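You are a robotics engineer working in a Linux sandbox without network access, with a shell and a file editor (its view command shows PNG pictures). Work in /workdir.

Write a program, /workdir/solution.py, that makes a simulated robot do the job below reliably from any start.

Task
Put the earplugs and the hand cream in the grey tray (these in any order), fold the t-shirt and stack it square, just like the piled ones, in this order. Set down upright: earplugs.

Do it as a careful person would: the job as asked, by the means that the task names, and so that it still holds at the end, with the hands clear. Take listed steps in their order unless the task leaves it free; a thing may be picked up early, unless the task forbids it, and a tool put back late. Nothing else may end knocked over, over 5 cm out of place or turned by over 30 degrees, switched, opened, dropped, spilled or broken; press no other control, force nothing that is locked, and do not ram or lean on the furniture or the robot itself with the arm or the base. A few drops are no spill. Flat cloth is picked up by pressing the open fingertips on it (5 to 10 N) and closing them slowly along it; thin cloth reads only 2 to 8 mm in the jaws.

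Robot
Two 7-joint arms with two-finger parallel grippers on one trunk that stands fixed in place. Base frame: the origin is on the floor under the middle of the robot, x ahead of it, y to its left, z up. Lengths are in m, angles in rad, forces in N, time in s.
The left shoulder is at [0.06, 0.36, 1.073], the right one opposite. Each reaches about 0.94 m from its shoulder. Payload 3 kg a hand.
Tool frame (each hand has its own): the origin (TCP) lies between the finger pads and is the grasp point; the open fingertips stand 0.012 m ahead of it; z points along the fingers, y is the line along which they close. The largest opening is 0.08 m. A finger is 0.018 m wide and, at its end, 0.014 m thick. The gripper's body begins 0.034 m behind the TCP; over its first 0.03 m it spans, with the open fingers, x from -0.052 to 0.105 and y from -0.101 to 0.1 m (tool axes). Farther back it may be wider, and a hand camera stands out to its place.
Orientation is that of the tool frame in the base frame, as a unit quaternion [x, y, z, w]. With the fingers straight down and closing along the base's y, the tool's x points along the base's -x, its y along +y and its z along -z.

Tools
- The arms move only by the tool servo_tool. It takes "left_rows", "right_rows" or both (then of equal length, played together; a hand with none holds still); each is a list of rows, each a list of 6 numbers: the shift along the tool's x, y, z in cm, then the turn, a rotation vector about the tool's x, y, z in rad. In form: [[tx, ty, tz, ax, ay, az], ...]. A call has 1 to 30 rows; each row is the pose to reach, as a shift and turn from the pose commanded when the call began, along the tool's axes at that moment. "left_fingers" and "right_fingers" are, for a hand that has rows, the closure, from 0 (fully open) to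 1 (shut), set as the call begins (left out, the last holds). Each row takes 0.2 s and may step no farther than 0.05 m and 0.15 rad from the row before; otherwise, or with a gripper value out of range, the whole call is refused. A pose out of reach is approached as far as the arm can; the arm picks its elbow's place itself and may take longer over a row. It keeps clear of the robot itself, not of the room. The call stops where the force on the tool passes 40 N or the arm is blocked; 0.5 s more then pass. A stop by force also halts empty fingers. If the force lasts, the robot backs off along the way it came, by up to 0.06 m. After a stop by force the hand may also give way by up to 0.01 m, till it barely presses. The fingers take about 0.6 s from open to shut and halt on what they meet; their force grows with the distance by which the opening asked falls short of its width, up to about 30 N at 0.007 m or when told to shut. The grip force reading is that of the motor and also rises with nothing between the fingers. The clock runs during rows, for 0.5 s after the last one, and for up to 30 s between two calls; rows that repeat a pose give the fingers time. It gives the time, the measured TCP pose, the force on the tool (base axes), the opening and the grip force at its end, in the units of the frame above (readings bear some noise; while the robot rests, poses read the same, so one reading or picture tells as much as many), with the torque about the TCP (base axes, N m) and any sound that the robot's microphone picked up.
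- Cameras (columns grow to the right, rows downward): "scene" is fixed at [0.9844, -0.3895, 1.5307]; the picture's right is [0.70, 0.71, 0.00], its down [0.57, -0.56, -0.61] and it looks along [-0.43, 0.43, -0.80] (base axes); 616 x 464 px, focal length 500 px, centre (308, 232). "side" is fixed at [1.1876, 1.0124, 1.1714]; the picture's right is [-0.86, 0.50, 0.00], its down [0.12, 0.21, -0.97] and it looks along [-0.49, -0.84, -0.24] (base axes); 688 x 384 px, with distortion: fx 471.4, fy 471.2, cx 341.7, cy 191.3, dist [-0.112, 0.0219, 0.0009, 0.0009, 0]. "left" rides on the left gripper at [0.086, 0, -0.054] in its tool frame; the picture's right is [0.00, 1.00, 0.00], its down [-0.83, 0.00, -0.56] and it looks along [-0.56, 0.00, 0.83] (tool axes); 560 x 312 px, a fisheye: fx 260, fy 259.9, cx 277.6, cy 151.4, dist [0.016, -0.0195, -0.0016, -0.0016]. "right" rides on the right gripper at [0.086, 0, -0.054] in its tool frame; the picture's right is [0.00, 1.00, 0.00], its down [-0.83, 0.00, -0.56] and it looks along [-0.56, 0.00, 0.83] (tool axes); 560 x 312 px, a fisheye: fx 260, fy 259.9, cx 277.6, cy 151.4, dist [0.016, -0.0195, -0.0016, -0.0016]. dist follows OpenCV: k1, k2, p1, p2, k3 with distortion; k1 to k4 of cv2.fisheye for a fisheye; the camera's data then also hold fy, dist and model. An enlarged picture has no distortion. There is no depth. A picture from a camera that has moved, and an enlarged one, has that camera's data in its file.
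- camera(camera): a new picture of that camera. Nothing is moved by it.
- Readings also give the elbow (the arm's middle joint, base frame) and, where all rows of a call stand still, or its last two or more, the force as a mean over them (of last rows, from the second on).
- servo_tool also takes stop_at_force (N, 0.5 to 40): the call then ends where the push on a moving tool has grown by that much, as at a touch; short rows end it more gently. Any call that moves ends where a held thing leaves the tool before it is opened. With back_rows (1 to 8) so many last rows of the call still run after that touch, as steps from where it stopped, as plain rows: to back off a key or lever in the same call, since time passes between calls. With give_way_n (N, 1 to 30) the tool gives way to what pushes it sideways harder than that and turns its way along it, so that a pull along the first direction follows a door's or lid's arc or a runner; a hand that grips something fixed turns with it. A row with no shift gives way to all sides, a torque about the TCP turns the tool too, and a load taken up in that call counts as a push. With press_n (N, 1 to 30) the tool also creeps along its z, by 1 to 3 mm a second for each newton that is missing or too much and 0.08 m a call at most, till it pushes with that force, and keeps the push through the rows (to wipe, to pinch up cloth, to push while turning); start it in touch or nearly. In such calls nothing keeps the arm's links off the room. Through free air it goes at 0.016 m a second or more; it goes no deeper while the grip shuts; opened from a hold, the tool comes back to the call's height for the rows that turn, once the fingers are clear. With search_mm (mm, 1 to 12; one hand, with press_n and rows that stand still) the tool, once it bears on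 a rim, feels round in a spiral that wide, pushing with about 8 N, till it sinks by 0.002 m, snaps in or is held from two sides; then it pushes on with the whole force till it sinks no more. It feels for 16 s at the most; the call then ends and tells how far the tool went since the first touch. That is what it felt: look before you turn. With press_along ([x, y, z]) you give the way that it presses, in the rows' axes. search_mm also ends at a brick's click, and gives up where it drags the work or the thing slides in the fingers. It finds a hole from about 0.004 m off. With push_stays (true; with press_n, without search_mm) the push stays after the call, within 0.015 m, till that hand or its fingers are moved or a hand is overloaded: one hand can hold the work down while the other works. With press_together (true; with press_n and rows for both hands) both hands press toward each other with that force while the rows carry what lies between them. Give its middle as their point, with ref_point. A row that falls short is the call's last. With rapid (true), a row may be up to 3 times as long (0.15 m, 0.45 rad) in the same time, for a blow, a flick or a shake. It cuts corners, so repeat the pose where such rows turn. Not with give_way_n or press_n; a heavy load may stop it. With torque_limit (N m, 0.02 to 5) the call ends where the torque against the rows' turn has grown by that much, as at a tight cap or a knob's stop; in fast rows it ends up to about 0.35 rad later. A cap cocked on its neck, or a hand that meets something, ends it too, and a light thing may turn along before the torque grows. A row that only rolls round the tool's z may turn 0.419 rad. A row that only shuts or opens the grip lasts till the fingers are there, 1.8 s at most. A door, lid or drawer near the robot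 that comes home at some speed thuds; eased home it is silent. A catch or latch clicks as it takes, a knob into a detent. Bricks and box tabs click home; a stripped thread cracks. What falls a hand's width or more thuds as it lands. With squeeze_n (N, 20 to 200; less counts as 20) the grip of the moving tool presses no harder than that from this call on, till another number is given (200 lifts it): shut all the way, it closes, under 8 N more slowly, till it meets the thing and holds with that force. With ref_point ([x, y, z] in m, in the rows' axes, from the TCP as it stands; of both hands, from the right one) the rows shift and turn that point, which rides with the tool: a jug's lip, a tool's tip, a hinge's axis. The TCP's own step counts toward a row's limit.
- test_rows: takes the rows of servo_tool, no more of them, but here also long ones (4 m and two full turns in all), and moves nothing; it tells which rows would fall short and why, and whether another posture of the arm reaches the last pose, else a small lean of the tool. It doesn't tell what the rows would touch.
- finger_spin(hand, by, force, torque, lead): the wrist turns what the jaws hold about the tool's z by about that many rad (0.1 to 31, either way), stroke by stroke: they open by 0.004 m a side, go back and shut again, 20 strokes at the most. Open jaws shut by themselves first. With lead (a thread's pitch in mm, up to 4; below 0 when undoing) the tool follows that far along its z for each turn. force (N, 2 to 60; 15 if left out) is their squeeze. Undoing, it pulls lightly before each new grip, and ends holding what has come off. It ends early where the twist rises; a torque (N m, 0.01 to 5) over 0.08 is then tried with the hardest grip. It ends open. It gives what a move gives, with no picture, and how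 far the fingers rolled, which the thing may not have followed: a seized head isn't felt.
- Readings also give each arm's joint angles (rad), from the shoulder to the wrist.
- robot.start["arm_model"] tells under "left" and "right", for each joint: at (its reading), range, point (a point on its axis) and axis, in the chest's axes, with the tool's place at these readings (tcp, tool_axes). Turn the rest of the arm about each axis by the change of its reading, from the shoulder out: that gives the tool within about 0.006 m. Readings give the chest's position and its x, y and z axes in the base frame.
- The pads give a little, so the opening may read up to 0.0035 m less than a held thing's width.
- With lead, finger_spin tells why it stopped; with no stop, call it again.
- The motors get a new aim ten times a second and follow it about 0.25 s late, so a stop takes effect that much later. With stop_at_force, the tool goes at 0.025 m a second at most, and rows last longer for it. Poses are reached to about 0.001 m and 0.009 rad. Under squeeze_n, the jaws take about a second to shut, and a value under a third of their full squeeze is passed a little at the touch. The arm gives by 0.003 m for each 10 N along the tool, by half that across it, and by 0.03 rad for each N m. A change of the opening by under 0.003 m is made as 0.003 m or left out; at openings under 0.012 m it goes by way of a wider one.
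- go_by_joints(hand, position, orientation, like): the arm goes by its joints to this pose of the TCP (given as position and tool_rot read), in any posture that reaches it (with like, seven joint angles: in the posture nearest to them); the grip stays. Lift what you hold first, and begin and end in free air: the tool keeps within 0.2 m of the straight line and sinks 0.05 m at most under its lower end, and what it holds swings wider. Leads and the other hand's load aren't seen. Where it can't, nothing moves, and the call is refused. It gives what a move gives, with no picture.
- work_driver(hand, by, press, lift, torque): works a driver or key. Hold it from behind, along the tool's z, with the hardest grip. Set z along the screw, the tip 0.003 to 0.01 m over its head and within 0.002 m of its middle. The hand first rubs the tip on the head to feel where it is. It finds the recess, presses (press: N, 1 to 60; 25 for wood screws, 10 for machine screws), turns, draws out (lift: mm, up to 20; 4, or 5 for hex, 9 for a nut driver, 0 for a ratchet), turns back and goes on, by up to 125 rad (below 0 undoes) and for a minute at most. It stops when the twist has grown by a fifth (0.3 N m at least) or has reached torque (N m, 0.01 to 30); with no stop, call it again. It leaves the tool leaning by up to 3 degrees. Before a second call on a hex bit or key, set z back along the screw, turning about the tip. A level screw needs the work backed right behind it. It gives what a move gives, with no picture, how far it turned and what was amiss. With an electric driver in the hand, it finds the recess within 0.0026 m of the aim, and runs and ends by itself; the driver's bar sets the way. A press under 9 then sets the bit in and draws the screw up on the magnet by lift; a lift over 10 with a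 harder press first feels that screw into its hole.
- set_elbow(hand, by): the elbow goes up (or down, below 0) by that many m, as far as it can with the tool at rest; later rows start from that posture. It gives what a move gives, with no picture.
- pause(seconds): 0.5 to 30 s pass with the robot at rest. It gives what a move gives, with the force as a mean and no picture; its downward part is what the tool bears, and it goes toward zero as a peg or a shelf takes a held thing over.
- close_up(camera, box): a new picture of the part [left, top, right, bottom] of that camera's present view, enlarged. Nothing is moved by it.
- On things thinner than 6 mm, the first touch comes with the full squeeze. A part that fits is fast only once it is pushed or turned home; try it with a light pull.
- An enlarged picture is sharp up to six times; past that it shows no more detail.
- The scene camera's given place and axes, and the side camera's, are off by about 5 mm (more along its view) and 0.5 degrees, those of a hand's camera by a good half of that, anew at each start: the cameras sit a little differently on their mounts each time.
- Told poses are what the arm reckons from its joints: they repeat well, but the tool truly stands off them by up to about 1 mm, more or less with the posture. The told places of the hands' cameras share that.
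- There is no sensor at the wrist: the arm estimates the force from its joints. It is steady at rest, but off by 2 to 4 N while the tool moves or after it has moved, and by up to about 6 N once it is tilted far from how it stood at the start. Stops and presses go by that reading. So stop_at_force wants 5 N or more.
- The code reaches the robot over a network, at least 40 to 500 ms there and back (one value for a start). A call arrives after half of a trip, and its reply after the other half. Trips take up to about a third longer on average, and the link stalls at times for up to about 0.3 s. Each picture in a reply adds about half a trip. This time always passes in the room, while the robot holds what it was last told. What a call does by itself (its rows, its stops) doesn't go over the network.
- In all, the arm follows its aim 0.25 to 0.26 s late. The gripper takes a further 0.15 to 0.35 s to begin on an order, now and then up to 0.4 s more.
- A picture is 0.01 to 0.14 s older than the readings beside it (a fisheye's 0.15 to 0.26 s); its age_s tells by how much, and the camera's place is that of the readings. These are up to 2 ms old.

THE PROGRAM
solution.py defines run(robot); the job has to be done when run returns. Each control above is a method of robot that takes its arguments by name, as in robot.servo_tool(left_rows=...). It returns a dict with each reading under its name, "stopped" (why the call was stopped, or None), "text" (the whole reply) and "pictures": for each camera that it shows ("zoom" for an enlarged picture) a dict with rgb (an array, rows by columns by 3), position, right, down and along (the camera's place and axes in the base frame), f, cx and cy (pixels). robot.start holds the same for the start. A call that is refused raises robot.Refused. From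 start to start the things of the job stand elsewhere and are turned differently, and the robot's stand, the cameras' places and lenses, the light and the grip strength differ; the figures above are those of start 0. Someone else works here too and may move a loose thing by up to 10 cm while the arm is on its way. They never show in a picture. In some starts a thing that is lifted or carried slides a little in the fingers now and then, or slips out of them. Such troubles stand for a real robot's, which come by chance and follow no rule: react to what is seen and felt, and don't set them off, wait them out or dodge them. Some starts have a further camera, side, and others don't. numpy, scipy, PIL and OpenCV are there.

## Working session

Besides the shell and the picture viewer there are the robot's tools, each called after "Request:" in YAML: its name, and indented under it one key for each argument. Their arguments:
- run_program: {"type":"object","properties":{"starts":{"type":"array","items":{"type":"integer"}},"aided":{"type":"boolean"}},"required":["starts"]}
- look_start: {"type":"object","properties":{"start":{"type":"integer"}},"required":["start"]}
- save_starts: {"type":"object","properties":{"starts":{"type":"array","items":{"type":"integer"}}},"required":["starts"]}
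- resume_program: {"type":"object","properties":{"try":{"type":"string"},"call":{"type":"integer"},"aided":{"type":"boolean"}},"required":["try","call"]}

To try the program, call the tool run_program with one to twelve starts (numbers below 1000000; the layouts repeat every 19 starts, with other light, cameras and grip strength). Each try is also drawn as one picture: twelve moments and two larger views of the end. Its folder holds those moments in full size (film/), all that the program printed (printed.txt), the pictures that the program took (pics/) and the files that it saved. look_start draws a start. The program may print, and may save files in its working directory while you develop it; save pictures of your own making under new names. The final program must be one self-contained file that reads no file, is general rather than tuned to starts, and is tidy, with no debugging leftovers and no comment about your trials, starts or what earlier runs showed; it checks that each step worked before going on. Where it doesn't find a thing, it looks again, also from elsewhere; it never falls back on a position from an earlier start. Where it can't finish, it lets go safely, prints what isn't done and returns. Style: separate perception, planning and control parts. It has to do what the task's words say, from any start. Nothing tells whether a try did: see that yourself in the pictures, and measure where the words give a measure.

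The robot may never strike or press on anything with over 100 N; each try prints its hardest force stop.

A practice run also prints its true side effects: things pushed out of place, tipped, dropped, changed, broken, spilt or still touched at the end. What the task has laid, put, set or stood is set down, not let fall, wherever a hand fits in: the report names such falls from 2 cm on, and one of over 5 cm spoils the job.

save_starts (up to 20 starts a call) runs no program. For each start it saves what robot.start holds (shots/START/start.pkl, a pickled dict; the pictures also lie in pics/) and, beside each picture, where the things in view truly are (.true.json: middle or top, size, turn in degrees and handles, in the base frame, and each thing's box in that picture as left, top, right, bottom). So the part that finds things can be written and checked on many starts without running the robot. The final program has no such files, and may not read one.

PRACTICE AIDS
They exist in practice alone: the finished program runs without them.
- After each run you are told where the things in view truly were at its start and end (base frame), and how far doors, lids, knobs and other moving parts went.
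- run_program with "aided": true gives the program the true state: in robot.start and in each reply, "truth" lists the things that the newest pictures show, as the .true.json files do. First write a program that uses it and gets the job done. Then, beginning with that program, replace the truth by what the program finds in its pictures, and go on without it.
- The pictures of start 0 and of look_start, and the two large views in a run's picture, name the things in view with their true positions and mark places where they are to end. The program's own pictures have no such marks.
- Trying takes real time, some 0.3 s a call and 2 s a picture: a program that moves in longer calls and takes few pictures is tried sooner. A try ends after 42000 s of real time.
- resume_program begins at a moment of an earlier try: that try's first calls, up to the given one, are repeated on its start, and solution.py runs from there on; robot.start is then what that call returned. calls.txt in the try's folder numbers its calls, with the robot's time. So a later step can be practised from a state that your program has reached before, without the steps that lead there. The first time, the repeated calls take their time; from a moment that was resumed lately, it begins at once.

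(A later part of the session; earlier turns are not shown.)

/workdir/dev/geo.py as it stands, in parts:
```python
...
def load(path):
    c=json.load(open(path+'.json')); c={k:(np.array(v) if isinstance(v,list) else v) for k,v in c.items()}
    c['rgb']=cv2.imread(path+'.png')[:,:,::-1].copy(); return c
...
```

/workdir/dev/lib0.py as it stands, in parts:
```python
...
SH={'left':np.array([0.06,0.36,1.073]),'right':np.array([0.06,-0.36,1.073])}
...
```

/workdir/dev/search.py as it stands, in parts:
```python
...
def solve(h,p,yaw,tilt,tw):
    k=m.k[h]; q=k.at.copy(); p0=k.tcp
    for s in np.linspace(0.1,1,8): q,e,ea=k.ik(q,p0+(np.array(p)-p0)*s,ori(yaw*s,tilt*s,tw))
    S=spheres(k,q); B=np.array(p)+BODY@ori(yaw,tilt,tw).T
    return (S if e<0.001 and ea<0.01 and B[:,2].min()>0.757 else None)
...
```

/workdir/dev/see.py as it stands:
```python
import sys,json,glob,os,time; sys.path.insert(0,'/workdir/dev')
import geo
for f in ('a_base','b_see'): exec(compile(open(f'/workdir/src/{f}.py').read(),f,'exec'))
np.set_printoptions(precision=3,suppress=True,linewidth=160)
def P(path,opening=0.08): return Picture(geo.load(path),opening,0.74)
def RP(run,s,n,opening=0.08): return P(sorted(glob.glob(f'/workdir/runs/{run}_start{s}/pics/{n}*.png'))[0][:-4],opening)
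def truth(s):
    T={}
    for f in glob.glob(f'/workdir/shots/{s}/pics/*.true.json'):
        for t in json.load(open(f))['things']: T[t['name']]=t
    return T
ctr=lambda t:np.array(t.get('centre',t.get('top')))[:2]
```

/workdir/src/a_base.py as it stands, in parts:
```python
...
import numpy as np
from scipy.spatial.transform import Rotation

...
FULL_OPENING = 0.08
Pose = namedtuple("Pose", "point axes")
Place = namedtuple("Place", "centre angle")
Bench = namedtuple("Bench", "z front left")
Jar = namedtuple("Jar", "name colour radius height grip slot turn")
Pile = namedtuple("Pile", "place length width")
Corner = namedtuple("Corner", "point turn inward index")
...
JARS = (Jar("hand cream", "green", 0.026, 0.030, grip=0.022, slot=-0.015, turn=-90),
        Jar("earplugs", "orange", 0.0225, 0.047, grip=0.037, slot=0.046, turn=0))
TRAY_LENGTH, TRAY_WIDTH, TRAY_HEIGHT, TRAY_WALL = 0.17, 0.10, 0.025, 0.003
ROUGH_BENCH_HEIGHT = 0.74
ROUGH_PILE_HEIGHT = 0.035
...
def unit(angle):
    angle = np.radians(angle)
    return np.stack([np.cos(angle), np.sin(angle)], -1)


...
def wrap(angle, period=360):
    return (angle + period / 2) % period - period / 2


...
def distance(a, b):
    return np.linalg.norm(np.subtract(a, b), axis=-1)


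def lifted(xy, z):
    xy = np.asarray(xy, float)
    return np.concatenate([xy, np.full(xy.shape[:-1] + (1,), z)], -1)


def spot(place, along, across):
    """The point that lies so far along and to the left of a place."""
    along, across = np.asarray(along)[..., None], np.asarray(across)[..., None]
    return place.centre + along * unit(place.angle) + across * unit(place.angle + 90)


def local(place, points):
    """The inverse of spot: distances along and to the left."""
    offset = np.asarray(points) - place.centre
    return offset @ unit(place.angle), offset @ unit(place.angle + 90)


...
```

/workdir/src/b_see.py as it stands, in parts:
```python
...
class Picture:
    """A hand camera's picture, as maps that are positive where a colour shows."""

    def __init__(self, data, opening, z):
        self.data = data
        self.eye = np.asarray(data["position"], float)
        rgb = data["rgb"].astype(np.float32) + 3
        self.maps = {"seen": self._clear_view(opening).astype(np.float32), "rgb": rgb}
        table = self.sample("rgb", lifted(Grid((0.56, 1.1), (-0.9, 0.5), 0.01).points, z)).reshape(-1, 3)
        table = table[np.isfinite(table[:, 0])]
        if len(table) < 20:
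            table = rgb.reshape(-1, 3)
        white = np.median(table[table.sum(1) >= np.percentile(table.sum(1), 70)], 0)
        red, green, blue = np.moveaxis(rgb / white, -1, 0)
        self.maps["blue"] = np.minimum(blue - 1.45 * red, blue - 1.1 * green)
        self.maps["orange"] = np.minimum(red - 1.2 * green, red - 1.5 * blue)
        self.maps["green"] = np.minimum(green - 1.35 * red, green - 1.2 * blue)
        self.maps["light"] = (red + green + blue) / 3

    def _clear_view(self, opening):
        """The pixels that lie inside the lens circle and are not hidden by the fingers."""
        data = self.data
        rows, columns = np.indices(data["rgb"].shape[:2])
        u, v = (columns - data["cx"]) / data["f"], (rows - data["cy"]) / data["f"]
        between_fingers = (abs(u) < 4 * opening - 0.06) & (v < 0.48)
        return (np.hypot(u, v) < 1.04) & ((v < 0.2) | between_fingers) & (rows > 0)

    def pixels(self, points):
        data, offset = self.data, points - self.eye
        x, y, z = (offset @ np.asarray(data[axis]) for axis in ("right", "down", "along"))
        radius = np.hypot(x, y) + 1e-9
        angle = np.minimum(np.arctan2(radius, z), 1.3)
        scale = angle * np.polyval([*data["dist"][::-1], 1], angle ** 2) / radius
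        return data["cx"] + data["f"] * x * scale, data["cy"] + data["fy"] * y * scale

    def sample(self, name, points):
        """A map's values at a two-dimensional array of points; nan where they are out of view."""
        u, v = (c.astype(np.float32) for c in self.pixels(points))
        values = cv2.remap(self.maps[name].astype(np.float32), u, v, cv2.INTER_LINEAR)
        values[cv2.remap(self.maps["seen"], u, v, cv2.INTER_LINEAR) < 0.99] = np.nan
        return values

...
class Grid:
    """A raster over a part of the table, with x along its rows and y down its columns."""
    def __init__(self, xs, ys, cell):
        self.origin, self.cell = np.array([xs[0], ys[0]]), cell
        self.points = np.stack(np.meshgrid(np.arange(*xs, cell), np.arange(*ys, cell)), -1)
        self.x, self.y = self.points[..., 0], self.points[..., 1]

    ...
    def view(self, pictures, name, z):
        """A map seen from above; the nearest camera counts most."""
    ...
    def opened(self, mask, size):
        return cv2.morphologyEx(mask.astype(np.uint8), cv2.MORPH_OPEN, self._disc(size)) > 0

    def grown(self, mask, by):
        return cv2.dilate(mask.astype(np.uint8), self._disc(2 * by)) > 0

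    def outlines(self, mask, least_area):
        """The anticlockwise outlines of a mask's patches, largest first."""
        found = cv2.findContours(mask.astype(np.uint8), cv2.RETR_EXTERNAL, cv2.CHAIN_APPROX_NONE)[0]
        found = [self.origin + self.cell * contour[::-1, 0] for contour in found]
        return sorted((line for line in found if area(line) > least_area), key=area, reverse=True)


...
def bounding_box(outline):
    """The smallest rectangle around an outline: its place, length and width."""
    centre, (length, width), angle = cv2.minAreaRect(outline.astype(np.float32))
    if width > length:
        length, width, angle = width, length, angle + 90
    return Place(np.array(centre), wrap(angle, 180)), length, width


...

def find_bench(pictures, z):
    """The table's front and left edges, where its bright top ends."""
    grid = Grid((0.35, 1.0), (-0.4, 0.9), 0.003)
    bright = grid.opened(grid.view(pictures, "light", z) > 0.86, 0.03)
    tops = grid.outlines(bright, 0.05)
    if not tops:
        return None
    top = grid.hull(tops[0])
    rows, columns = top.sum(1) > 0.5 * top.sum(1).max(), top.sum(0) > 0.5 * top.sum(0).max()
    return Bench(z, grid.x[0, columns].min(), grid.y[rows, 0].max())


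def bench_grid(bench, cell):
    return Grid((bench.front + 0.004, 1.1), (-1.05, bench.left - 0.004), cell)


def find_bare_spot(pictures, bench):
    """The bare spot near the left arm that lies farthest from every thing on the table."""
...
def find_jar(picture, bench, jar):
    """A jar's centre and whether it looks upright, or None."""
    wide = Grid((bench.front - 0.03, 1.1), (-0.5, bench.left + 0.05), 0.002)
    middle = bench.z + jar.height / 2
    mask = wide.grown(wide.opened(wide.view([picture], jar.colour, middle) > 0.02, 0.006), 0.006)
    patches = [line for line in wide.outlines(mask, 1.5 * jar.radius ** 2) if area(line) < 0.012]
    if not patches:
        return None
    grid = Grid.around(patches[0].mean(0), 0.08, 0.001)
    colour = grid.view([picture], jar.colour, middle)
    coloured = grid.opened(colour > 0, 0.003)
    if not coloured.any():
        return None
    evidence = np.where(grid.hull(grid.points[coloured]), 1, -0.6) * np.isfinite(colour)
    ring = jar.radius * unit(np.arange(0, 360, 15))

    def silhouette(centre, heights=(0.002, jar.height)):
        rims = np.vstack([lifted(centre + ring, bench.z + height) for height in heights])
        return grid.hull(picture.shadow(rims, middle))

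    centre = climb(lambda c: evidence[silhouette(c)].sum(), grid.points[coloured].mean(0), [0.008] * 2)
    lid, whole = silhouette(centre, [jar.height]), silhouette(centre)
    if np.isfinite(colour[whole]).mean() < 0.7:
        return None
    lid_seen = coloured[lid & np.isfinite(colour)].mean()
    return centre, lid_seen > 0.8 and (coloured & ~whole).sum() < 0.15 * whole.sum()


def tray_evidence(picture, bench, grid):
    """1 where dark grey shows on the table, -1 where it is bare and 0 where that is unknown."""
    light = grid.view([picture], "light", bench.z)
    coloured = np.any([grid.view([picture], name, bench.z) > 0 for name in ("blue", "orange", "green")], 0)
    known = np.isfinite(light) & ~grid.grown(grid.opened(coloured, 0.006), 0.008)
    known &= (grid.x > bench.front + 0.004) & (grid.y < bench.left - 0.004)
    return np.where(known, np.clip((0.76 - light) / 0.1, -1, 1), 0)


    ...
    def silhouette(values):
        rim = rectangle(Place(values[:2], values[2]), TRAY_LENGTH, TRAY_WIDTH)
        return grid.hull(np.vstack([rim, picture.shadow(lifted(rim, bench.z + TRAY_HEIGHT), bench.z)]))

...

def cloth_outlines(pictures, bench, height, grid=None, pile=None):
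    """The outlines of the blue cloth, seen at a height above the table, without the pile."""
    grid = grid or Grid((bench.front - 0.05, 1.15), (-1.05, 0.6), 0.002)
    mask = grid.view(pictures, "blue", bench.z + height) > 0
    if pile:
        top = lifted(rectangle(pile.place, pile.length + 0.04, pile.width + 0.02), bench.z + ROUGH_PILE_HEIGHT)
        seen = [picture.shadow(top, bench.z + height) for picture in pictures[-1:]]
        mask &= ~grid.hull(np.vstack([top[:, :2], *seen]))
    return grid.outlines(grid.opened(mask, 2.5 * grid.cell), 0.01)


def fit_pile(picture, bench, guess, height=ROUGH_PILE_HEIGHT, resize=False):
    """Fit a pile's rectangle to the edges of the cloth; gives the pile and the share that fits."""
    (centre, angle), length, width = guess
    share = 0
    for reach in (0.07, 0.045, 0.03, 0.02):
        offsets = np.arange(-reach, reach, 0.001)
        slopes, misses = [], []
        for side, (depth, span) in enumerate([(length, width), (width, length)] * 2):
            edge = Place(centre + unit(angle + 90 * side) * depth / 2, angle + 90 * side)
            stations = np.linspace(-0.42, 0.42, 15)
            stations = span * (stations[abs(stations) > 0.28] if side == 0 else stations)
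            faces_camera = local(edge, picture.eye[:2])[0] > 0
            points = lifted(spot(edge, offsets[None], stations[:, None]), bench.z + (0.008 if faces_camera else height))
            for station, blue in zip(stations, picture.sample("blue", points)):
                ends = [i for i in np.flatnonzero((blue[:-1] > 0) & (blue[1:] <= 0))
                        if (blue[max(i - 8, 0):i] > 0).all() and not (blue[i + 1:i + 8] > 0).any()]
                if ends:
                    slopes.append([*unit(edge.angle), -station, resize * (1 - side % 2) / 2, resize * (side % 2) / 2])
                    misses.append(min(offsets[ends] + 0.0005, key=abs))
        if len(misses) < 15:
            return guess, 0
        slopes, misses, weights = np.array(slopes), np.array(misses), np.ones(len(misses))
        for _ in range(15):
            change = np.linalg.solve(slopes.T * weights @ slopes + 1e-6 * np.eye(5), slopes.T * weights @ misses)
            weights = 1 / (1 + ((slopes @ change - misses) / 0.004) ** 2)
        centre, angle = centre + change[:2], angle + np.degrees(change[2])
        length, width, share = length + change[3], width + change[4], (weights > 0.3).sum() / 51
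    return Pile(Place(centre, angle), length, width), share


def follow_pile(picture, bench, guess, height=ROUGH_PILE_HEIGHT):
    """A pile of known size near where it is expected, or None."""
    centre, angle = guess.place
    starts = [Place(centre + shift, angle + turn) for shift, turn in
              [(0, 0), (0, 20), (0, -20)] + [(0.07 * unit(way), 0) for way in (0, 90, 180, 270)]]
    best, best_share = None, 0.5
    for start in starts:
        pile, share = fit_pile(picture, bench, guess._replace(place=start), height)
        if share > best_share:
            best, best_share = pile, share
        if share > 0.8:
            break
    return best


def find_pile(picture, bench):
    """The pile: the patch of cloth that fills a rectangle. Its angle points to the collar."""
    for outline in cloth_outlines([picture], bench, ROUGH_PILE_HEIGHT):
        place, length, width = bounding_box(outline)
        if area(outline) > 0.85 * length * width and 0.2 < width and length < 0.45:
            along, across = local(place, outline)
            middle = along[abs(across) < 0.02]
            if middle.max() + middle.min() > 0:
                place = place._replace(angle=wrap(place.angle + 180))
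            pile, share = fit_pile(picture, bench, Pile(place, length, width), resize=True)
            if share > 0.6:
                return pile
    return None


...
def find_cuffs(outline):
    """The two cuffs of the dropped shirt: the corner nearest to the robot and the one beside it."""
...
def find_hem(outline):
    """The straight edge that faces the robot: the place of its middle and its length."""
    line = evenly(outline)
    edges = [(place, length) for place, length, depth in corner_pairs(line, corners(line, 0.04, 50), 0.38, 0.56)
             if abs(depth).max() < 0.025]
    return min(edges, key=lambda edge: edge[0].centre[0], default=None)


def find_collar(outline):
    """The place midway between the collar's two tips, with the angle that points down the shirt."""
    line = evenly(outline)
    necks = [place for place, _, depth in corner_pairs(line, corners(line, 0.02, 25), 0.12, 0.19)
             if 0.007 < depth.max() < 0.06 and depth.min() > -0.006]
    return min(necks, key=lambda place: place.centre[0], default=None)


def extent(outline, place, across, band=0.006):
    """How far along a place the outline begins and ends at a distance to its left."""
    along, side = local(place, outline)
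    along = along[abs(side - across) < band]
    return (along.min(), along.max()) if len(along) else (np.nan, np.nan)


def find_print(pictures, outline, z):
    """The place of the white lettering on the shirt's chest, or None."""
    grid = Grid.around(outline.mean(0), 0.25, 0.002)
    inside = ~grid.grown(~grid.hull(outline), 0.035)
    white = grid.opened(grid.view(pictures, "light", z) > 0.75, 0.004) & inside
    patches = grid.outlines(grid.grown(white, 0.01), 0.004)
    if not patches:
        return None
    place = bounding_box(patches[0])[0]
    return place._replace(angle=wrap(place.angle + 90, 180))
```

```bash
cd /workdir; python3 - <<'E'
import re
s=open('src/b_see.py').read()
def between(a,b,new):
    global s
    i=s.index(a); j=s.index(b,i); s=s[:i]+new+s[j:]
s=s.replace('''    def __init__(self, data, opening, z):
        self.data = data
        self.eye = np.asarray(data["position"], float)
''','''    def __init__(self, data, opening, z, mount_shift=(0, 0, 0)):
        self.data = data
        self.axes = np.array([data["right"], data["down"], data["along"]], float)
        self.eye = data["position"] + np.asarray(mount_shift) @ self.axes
''')
s=s.replace('''        data, offset = self.data, points - self.eye
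        x, y, z = (offset @ np.asarray(data[axis]) for axis in ("right", "down", "along"))
''','''        data = self.data
        x, y, z = np.moveaxis((points - self.eye) @ self.axes.T, -1, 0)
''')
s=s.replace('np.minimum(red - 1.2 * green, red - 1.5 * blue)','np.minimum.reduce([red - 1.2 * green, red - 1.5 * blue, green - 1.15 * blue])')
between('def find_bench','def bench_grid','''def find_mount_shift(picture, tool):
    """How far the camera sits from its told place, in its own axes, going by the open pads."""
    pads = tool.point + np.array([[0.0007, side * FULL_OPENING / 2, 0.0176] for side in (-1, 1)]) @ tool.axes.T
    value = picture.data["rgb"].max(2).astype(np.float32)
    value /= np.percentile(value[100:200], 90)
    seen = []
    for side, u, v in zip((-1, 1), *picture.pixels(pads)):
        left, top = int(u) - 55 + 12 * side, int(v) - 25
        window = cv2.resize(value[top:top + 80, left:left + 110], None, fx=4, fy=4)
        dark = cv2.morphologyEx((window < 0.33).astype(np.uint8), cv2.MORPH_OPEN, np.ones((25, 25), np.uint8))
        count, labels, stats, _ = cv2.connectedComponentsWithStats(dark)
        if count < 2:
            return None
        pad = labels == 1 + np.argmax(stats[1:, cv2.CC_STAT_AREA])
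        inner = np.flatnonzero(pad.any(0))[0 if side > 0 else -1]
        tip = np.median(pad.take(inner + side * np.arange(50, 90, 4), 1, mode="clip").argmax(0))
        seen.append([left + inner / 4, top + tip / 4])

    def misfit(shift):
        return np.transpose(picture.pixels(pads - shift @ picture.axes)).ravel() - np.ravel(seen)

    fit = least_squares(misfit, np.zeros(3), x_scale=0.001)
    return fit.x if abs(fit.fun).max() < 1.5 and np.linalg.norm(fit.x) < 0.015 else None


def find_bench(pictures, z):
    """The table's front and left edges: long straight steps from its bright top to the floor."""
    grid = Grid((0.4, 0.85), (-0.3, 0.9), 0.002)
    light = grid.view(pictures, "light", z)
    rise = np.nan_to_num(light[:, 4:] - light[:, :-4]).clip(-0.15, 0.15).mean(0)
    front = grid.x[0, 2 + middle_of_peak(rise)]
    fall = np.nan_to_num(light[:-4] - light[4:]).clip(-0.15, 0.15)[:, grid.x[0] > front].mean(1)
    left = grid.y[2 + middle_of_peak(fall), 0]
    return Bench(z, front, left) if min(rise.max(), fall.max()) > 0.04 else None


def middle_of_peak(values):
    return np.argmax(np.convolve(values, [1, 2, 3, 2, 1], "same"))


''')
between('def tray_evidence','def cloth_outlines','''def fit_box(picture, guess, kind, foot, top, resize=False):
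    """Fit a box that stands between two heights to its outline; also gives the share that fits."""
    (centre, angle), length, width = guess
    for reach in kind.reaches:
        offsets = np.arange(-reach, reach, 0.001)
        slopes, misses, in_view = [], [], 0
        for side, (depth, span) in enumerate([(length, width), (width, length)] * 2):
            edge = Place(centre + unit(angle + 90 * side) * depth / 2, angle + 90 * side)
            stations = np.linspace(-0.42, 0.42, 15)
            stations = span * stations[abs(stations) >= kind.notch * (side == 0)]
            faces_camera = local(edge, picture.eye[:2])[0] > 0
            points = lifted(spot(edge, offsets[None], stations[:, None]), foot if faces_camera else top)
            for station, profile in zip(stations, picture.sample(kind.map, points)):
                in_view += np.isfinite(profile[abs(offsets) < 0.006]).all()
                ends = kind.find_ends(profile)
                if len(ends):
                    slopes.append([*unit(edge.angle), -station, resize * (1 - side % 2) / 2, resize * (side % 2) / 2])
                    misses.append(min(offsets[ends] + 0.0005, key=abs))
        if len(misses) < 15:
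            return guess, 0
        slopes, misses, weights = np.array(slopes), np.array(misses), np.ones(len(misses))
        for _ in range(15):
            change = np.linalg.solve(slopes.T * weights @ slopes + 1e-6 * np.eye(5), slopes.T * weights @ misses)
            weights = 1 / (1 + ((slopes @ change - misses) / kind.tolerance) ** 2)
        centre, angle = centre + change[:2], angle + np.degrees(change[2])
        length, width = length + change[3], width + change[4]
    return Box(Place(centre, angle), length, width), (weights > 0.3).sum() / max(in_view, 25)


def best_fit(picture, guesses, kind, foot, top):
    """The best of the fits from several guesses, or None if none is good."""
    best, best_share = None, 0.55
    for guess in guesses:
        box, share = fit_box(picture, guess, kind, foot, top)
        if share > best_share:
            best, best_share = box, share
        if share > 0.8:
            break
    return best


def variations(box, shift):
    centre, angle = box.place
    changes = [(0, 0), (0, 20), (0, -20)] + [(shift * unit(way), 0) for way in (0, 90, 180, 270)]
    return [box._replace(place=Place(centre + move, angle + turn)) for move, turn in changes]


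def cloth_ends(blue):
    """Where cloth gives way to something else along a profile."""
    return [i for i in np.flatnonzero((blue[:-1] > 0) & (blue[1:] <= 0))
            if (blue[max(i - 8, 0):i] > 0).all() and not (blue[i + 1:i + 8] > 0).any()]


def wall_ends(light):
    """Where a dark wall gives way to the table along a profile."""
    step = np.nan_to_num((light[5:] - light[:-5]) * (light[:-5] < 0.62) * (light[5:] > 0.55))
    return [np.argmax(step) + 2] if step.max() > 0.1 else []


PILE_OUTLINE = Outline("blue", cloth_ends, reaches=(0.07, 0.045, 0.03, 0.02), tolerance=0.004, notch=0.28)
TRAY_OUTLINE = Outline("light", wall_ends, reaches=(0.035, 0.02, 0.01), tolerance=0.002, notch=0)


def find_tray(picture, bench, guess=None):
    """The tray's place, or None. With a guess, a view of a part of it is enough."""
    guesses = [guess]
    if guess is None:
        grid = bench_grid(bench, 0.002)
        coloured = np.any([grid.view([picture], name, bench.z) > 0 for name in ("blue", "orange", "green")], 0)
        dark = (grid.view([picture], "light", bench.z) < 0.58) & ~grid.grown(grid.opened(coloured, 0.006), 0.01)
        guesses = [bounding_box(patch).place for patch in grid.outlines(grid.grown(dark, 0.006), 0.004)[:3]]
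    boxes = [box for place in guesses for box in variations(Box(place, TRAY_LENGTH, TRAY_WIDTH), 0.03)]
    tray = best_fit(picture, boxes, TRAY_OUTLINE, bench.z, bench.z + TRAY_HEIGHT)
    return tray and tray.place._replace(angle=wrap(tray.place.angle, 180))


''')
between('def fit_pile','def find_pile','''def follow_pile(picture, bench, guess, height=ROUGH_PILE_HEIGHT):
    """A pile of known size near where it is expected, or None."""
    return best_fit(picture, variations(guess, 0.07), PILE_OUTLINE, bench.z + 0.008, bench.z + height)


''')
s=s.replace('''            pile, share = fit_pile(picture, bench, Pile(place, length, width), resize=True)
''','''            pile, share = fit_box(picture, Box(place, length, width), PILE_OUTLINE,
                                  bench.z + 0.008, bench.z + ROUGH_PILE_HEIGHT, resize=True)
''')
s=s.replace('''    """The smallest rectangle around an outline: its place, length and width."""
''','').replace('return Place(np.array(centre), wrap(angle, 180)), length, width','return Box(Place(np.array(centre), wrap(angle, 180)), length, width)').replace('bounding_box(patches[0])[0]','bounding_box(patches[0]).place')
s=s.replace('wide = Grid((bench.front - 0.03, 1.1), (-0.5, bench.left + 0.05), 0.002)','wide = Grid((bench.front - 0.02, 1.1), (-0.5, bench.left + 0.02), 0.002)')
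s=s.replace('''    lid, whole = silhouette(centre, [jar.height]), silhouette(centre)
    if np.isfinite(colour[whole]).mean() < 0.7:
        return None
    lid_seen = coloured[lid & np.isfinite(colour)].mean()
    return centre, lid_seen > 0.8 and''','''    lid, whole = silhouette(centre, [jar.height]), silhouette(centre)
    if np.isfinite(colour[whole]).mean() < 0.8:
        return None
    return centre, coloured[lid].mean() > 0.65 and''')
open('src/b_see.py','w').write(s)
s=open('src/a_base.py').read()
s=s.replace('Pile = namedtuple("Pile", "place length width")','Box = namedtuple("Box", "place length width")\nOutline = namedtuple("Outline", "map find_ends reaches tolerance notch")').replace('from scipy.spatial','from scipy.optimize import least_squares\nfrom scipy.spatial').replace('0.17, 0.10, 0.025, 0.003','0.165, 0.096, 0.025, 0.003')
open('src/a_base.py','w').write(s)
E
cat >> dev/see.py <<'E'
import pickle
def SP(s,h):
    st=pickle.load(open(f'/workdir/shots/{s}/start.pkl','rb')); d=st['pictures'][h]; tool=Pose(np.array(st[h+'_position']),Rotation.from_quat(st[h+'_tool_rot']).as_matrix())
    sh=find_mount_shift(Picture(d,0.08,0.74),tool); return Picture(d,0.08,0.74,np.zeros(3) if sh is None else sh),sh
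E
cat > /tmp/t1.py <<'E'
exec(open('/workdir/dev/see.py').read())
E=[];tt=0;SH=[];SZ=[]
for s in list(range(19))+list(range(100,140)):
    T=truth(s); (L,a),(R,a2)=SP(s,'left'),SP(s,'right'); d=T['work t-shirt']['centre'][1]+0.291; SH+=[k for k in (a,a2) if k is not None]
    t0=time.time(); b=find_bench([L,R],0.74); 
    if not b: print(s,'no bench'); continue
    tr=find_tray(L,b); js=[find_jar(L,b,j) for j in JARS]; sp=find_bare_spot([L,R],b); tt+=time.time()-t0
    if tr: SZ.append(fit_box(L,Box(tr,0.165,0.096),TRAY_OUTLINE,0.74,0.765,True)[0][1:])
    e=[b.front-0.54,b.left-0.49-d]+([*(tr.centre-ctr(T['grey tray'])),wrap(tr.angle-T['grey tray']['yaw']-90,180)/1000] if tr else [np.nan]*3)
    for j,r in zip(JARS,js): e+=[*(r[0]-ctr(T[j.name])),r[1]/1000] if r else [np.nan]*3
    e=np.array(e)*1000; E.append(e)
    if not np.all(abs(e[2:])<7) or e[7]+e[10]<2 or abs(e[:2]).max()>12: print(s,np.round(e,1),np.round(L.eye,2),a is None)
print(np.nanmedian(E,0),np.nanstd(E,0),tt/59,sp); print(len(SH),np.mean(SH,0)*1e3,np.std(SH,0)*1e3,np.median(SZ,0))
E
python3 /tmp/t1.py
```

```text
1 [ 2.   4.  -2.1 -2.2 -0.   nan  nan  nan  3.4 -1.8  1. ] [0.43 0.3  1.11] False
4 [ -2.   -2.   -9.   -4.   -0.2 -12.6  -1.3   1.  -10.1   1.    1. ] [0.39 0.27 1.08] True
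8 [ 0.   8.  -7.6 -0.6  0.2 -3.6  1.5  1.  -4.2  1.8  1. ] [0.45 0.14 1.08] False
9 [-4.   0.  -9.9 -6.1 -0.2 -3.5 -6.9  0.  -3.4 -5.7  1. ] [0.4  0.21 1.13] True
11 [ 0.   8.  -3.  -0.9 -0.4  nan  nan  nan -2.5  3.   1. ] [0.42 0.24 1.06] False
103 [-2.   6.  -8.2 -0.   0.3 -3.   0.7  1.  -0.7 -0.6  1. ] [0.42 0.24 1.15] False
104 [ 0.   4.  -7.4 -1.6  0.3 -3.  -1.8  1.  -1.7 -0.4  1. ] [0.55 0.23 1.15] False
106 [ 2.   6.  -2.2 -0.3  0.1  0.  -0.6  1.   6.4 -7.8  1. ] [0.49 0.23 1.1 ] False
108 [ 0.   4.  -8.   1.   0.7 -6.1  0.8  1.  -0.7  0.1  1. ] [0.47 0.28 1.12] False
114 [ 0.   6.  -4.9 -0.9  0.1  nan  nan  nan -4.9  1.4  1. ] [0.41 0.23 1.06] False
117 [ 0.   4.  -7.5 -2.6  0.2 -4.   0.7  1.  -2.2 -0.8  1. ] [0.42 0.16 1.11] False
118 [-2.   6.  -6.1 -1.  -0.3 -6.3 -0.9  1.   nan  nan  nan] [0.38 0.27 1.06] False
136 [ 2.   4.  -1.5 -2.4  0.7  nan  nan  nan  1.4 -0.4  1. ] [0.43 0.2  1.04] False
[ 0.     6.    -3.312 -1.436  0.053 -1.664 -0.502  1.    -0.7   -0.728  1.   ] [1.462 2.42  2.311 1.494 0.343 2.415 1.754 0.134 2.734 2.318 0.   ] 0.15697369333040917 [0.576 0.46 ]
114 [-0.789 -0.311  0.761] [1.813 2.137 3.272] [0.167 0.095]
```

```bash
cd /workdir; sed -i 's/0.165, 0.096, 0.025, 0.003/0.167, 0.096, 0.025, 0.003/' src/a_base.py; cat > /tmp/t4.py <<'E'
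exec(open('/workdir/dev/see.py').read())
b=Bench(0.74,0.54,0.49); C=[]
for s in list(range(19))+list(range(100,140)):
    R,_=SP(s,'right'); d=truth(s)['work t-shirt']['centre'][1]+0.291
    o=cloth_outlines([R],b,0.006,Grid((0.52,0.8),(-0.55+d,0.1+d),0.001)); c=find_cuffs(o[0])
    if c is None: print(s,'none',R.eye); continue
    v=[*(c[0].point-[0,d]),c[0].turn,c[0].inward%360,*(c[1].point-[0,d]),c[1].turn,c[1].inward%360]; C.append(v)
    if distance(v[4:6],[0.657,-0.34])>0.012: print(s,np.array(v),R.eye)
print('cuffs',np.median(C,0),np.std(C,0))
for s,n in((0,55),(1,55),(3,56),(4,56),(5,55),(6,56)):
    pile=find_pile(RP('023',s,'002'),b); t0=time.time()
    ps=[RP('023',s,f'{n+1+(s==1):03d}'),RP('023',s,f'{n:03d}')]; o=cloth_outlines(ps,b,0.004,pile=pile); print(s,'hem',find_hem(o[0]),len(o),pile,round(time.time()-t0,2))
for s,n in((0,103),(1,71),(3,96),(4,103),(5,72),(6,73),(0,122),(1,91),(3,116),(6,92)):
    ps=[RP('023',s,f'{n+1:03d}'),RP('023',s,f'{n:03d}')]; o=cloth_outlines(ps,b,0.004)[0]; c=find_collar(o)
    print(s,n,'collar',c,c and np.array([extent(o,c,k) for k in(0.18,0,-0.18)]).ravel(),find_print(ps,o,0.75))
E
python3 /tmp/t4.py 2>&1 | sed 's/np.float64//g; s/array//g; s/\([0-9]\.[0-9][0-9][0-9]\)[0-9]*/\1/g'
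```

```text
cuffs [ 0.588 -0.256 73.304 15.2    0.663 -0.343 66.716 25.503] [0.001 0.001 0.926 0.754 0.001 0.001 4.251 3.171]
0 hem (Place(centre=([ 0.678, -0.018]), angle=(3.937)), (0.456)) 1 Box(place=Place(centre=([ 0.745, -0.65 ]), angle=(4.936)), length=(0.331), width=(0.269)) 0.09
1 hem (Place(centre=([ 0.693, -0.015]), angle=(4.407)), (0.456)) 1 Box(place=Place(centre=([ 0.833, -0.584]), angle=(-3.298)), length=(0.329), width=(0.269)) 0.08
3 hem (Place(centre=([ 0.681, -0.019]), angle=(3.100)), (0.461)) 1 Box(place=Place(centre=([ 0.805, -0.71 ]), angle=(6.141)), length=(0.330), width=(0.269)) 0.08
4 hem (Place(centre=([ 0.658, -0.044]), angle=(7.404)), (0.458)) 1 Box(place=Place(centre=([ 0.805, -0.585]), angle=(0.637)), length=(0.329), width=(0.268)) 0.08
5 hem (Place(centre=([ 0.645, -0.043]), angle=(7.037)), (0.457)) 1 Box(place=Place(centre=([ 0.782, -0.58 ]), angle=(-13.701)), length=(0.328), width=(0.269)) 0.08
6 hem (Place(centre=([ 0.691, -0.004]), angle=(3.214)), (0.450)) 1 Box(place=Place(centre=([ 0.783, -0.709]), angle=(-0.305)), length=(0.325), width=(0.265)) 0.08
0 103 collar Place(centre=([0.683, 0.072]), angle=(0.381)) [0.056 0.302 0.017 0.249 0.042 0.262] Place(centre=([0.941, 0.026]), angle=0.530)
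1 71 collar Place(centre=([0.638, 0.051]), angle=(1.194)) [0.049 0.309 0.019 0.304 0.052 0.308] None
3 96 collar Place(centre=([0.62 , 0.063]), angle=(-5.298)) [0.041 0.313 0.018 0.323 0.048 0.348] Place(centre=([ 0.87 , -0.313]), angle=17.020)
4 103 collar Place(centre=([ 0.525, -0.365]), angle=(5.527)) [  nan   nan 0.005 0.295 0.024 0.325] Place(centre=([ 0.694, -0.422]), angle=-75.963)
5 72 collar None None Place(centre=([ 0.781, -0.59 ]), angle=-12.528)
6 73 collar Place(centre=([0.676, 0.063]), angle=(4.141)) [0.054 0.296 0.016 0.251 0.043 0.245] None
0 122 collar Place(centre=([0.51 , 0.048]), angle=(1.592)) [0.01  0.311 0.01  0.31  0.008 0.307] Place(centre=([0.689, 0.013]), angle=0.0)
1 91 collar Place(centre=([0.517, 0.042]), angle=(3.307)) [ 0.021  0.336  0.011  0.327 -0.     0.315] Place(centre=([0.704, 0.04 ]), angle=1.468)
3 116 collar Place(centre=([ 0.501, -0.215]), angle=(5.302)) [0.119 0.232 0.012 0.342 0.011 0.307] Place(centre=([ 0.694, -0.426]), angle=-72.645)
6 92 collar Place(centre=([0.531, 0.042]), angle=(-0.868)) [0.01  0.33  0.013 0.335 0.016 0.342] Place(centre=([0.714, 0.045]), angle=2.935)
```

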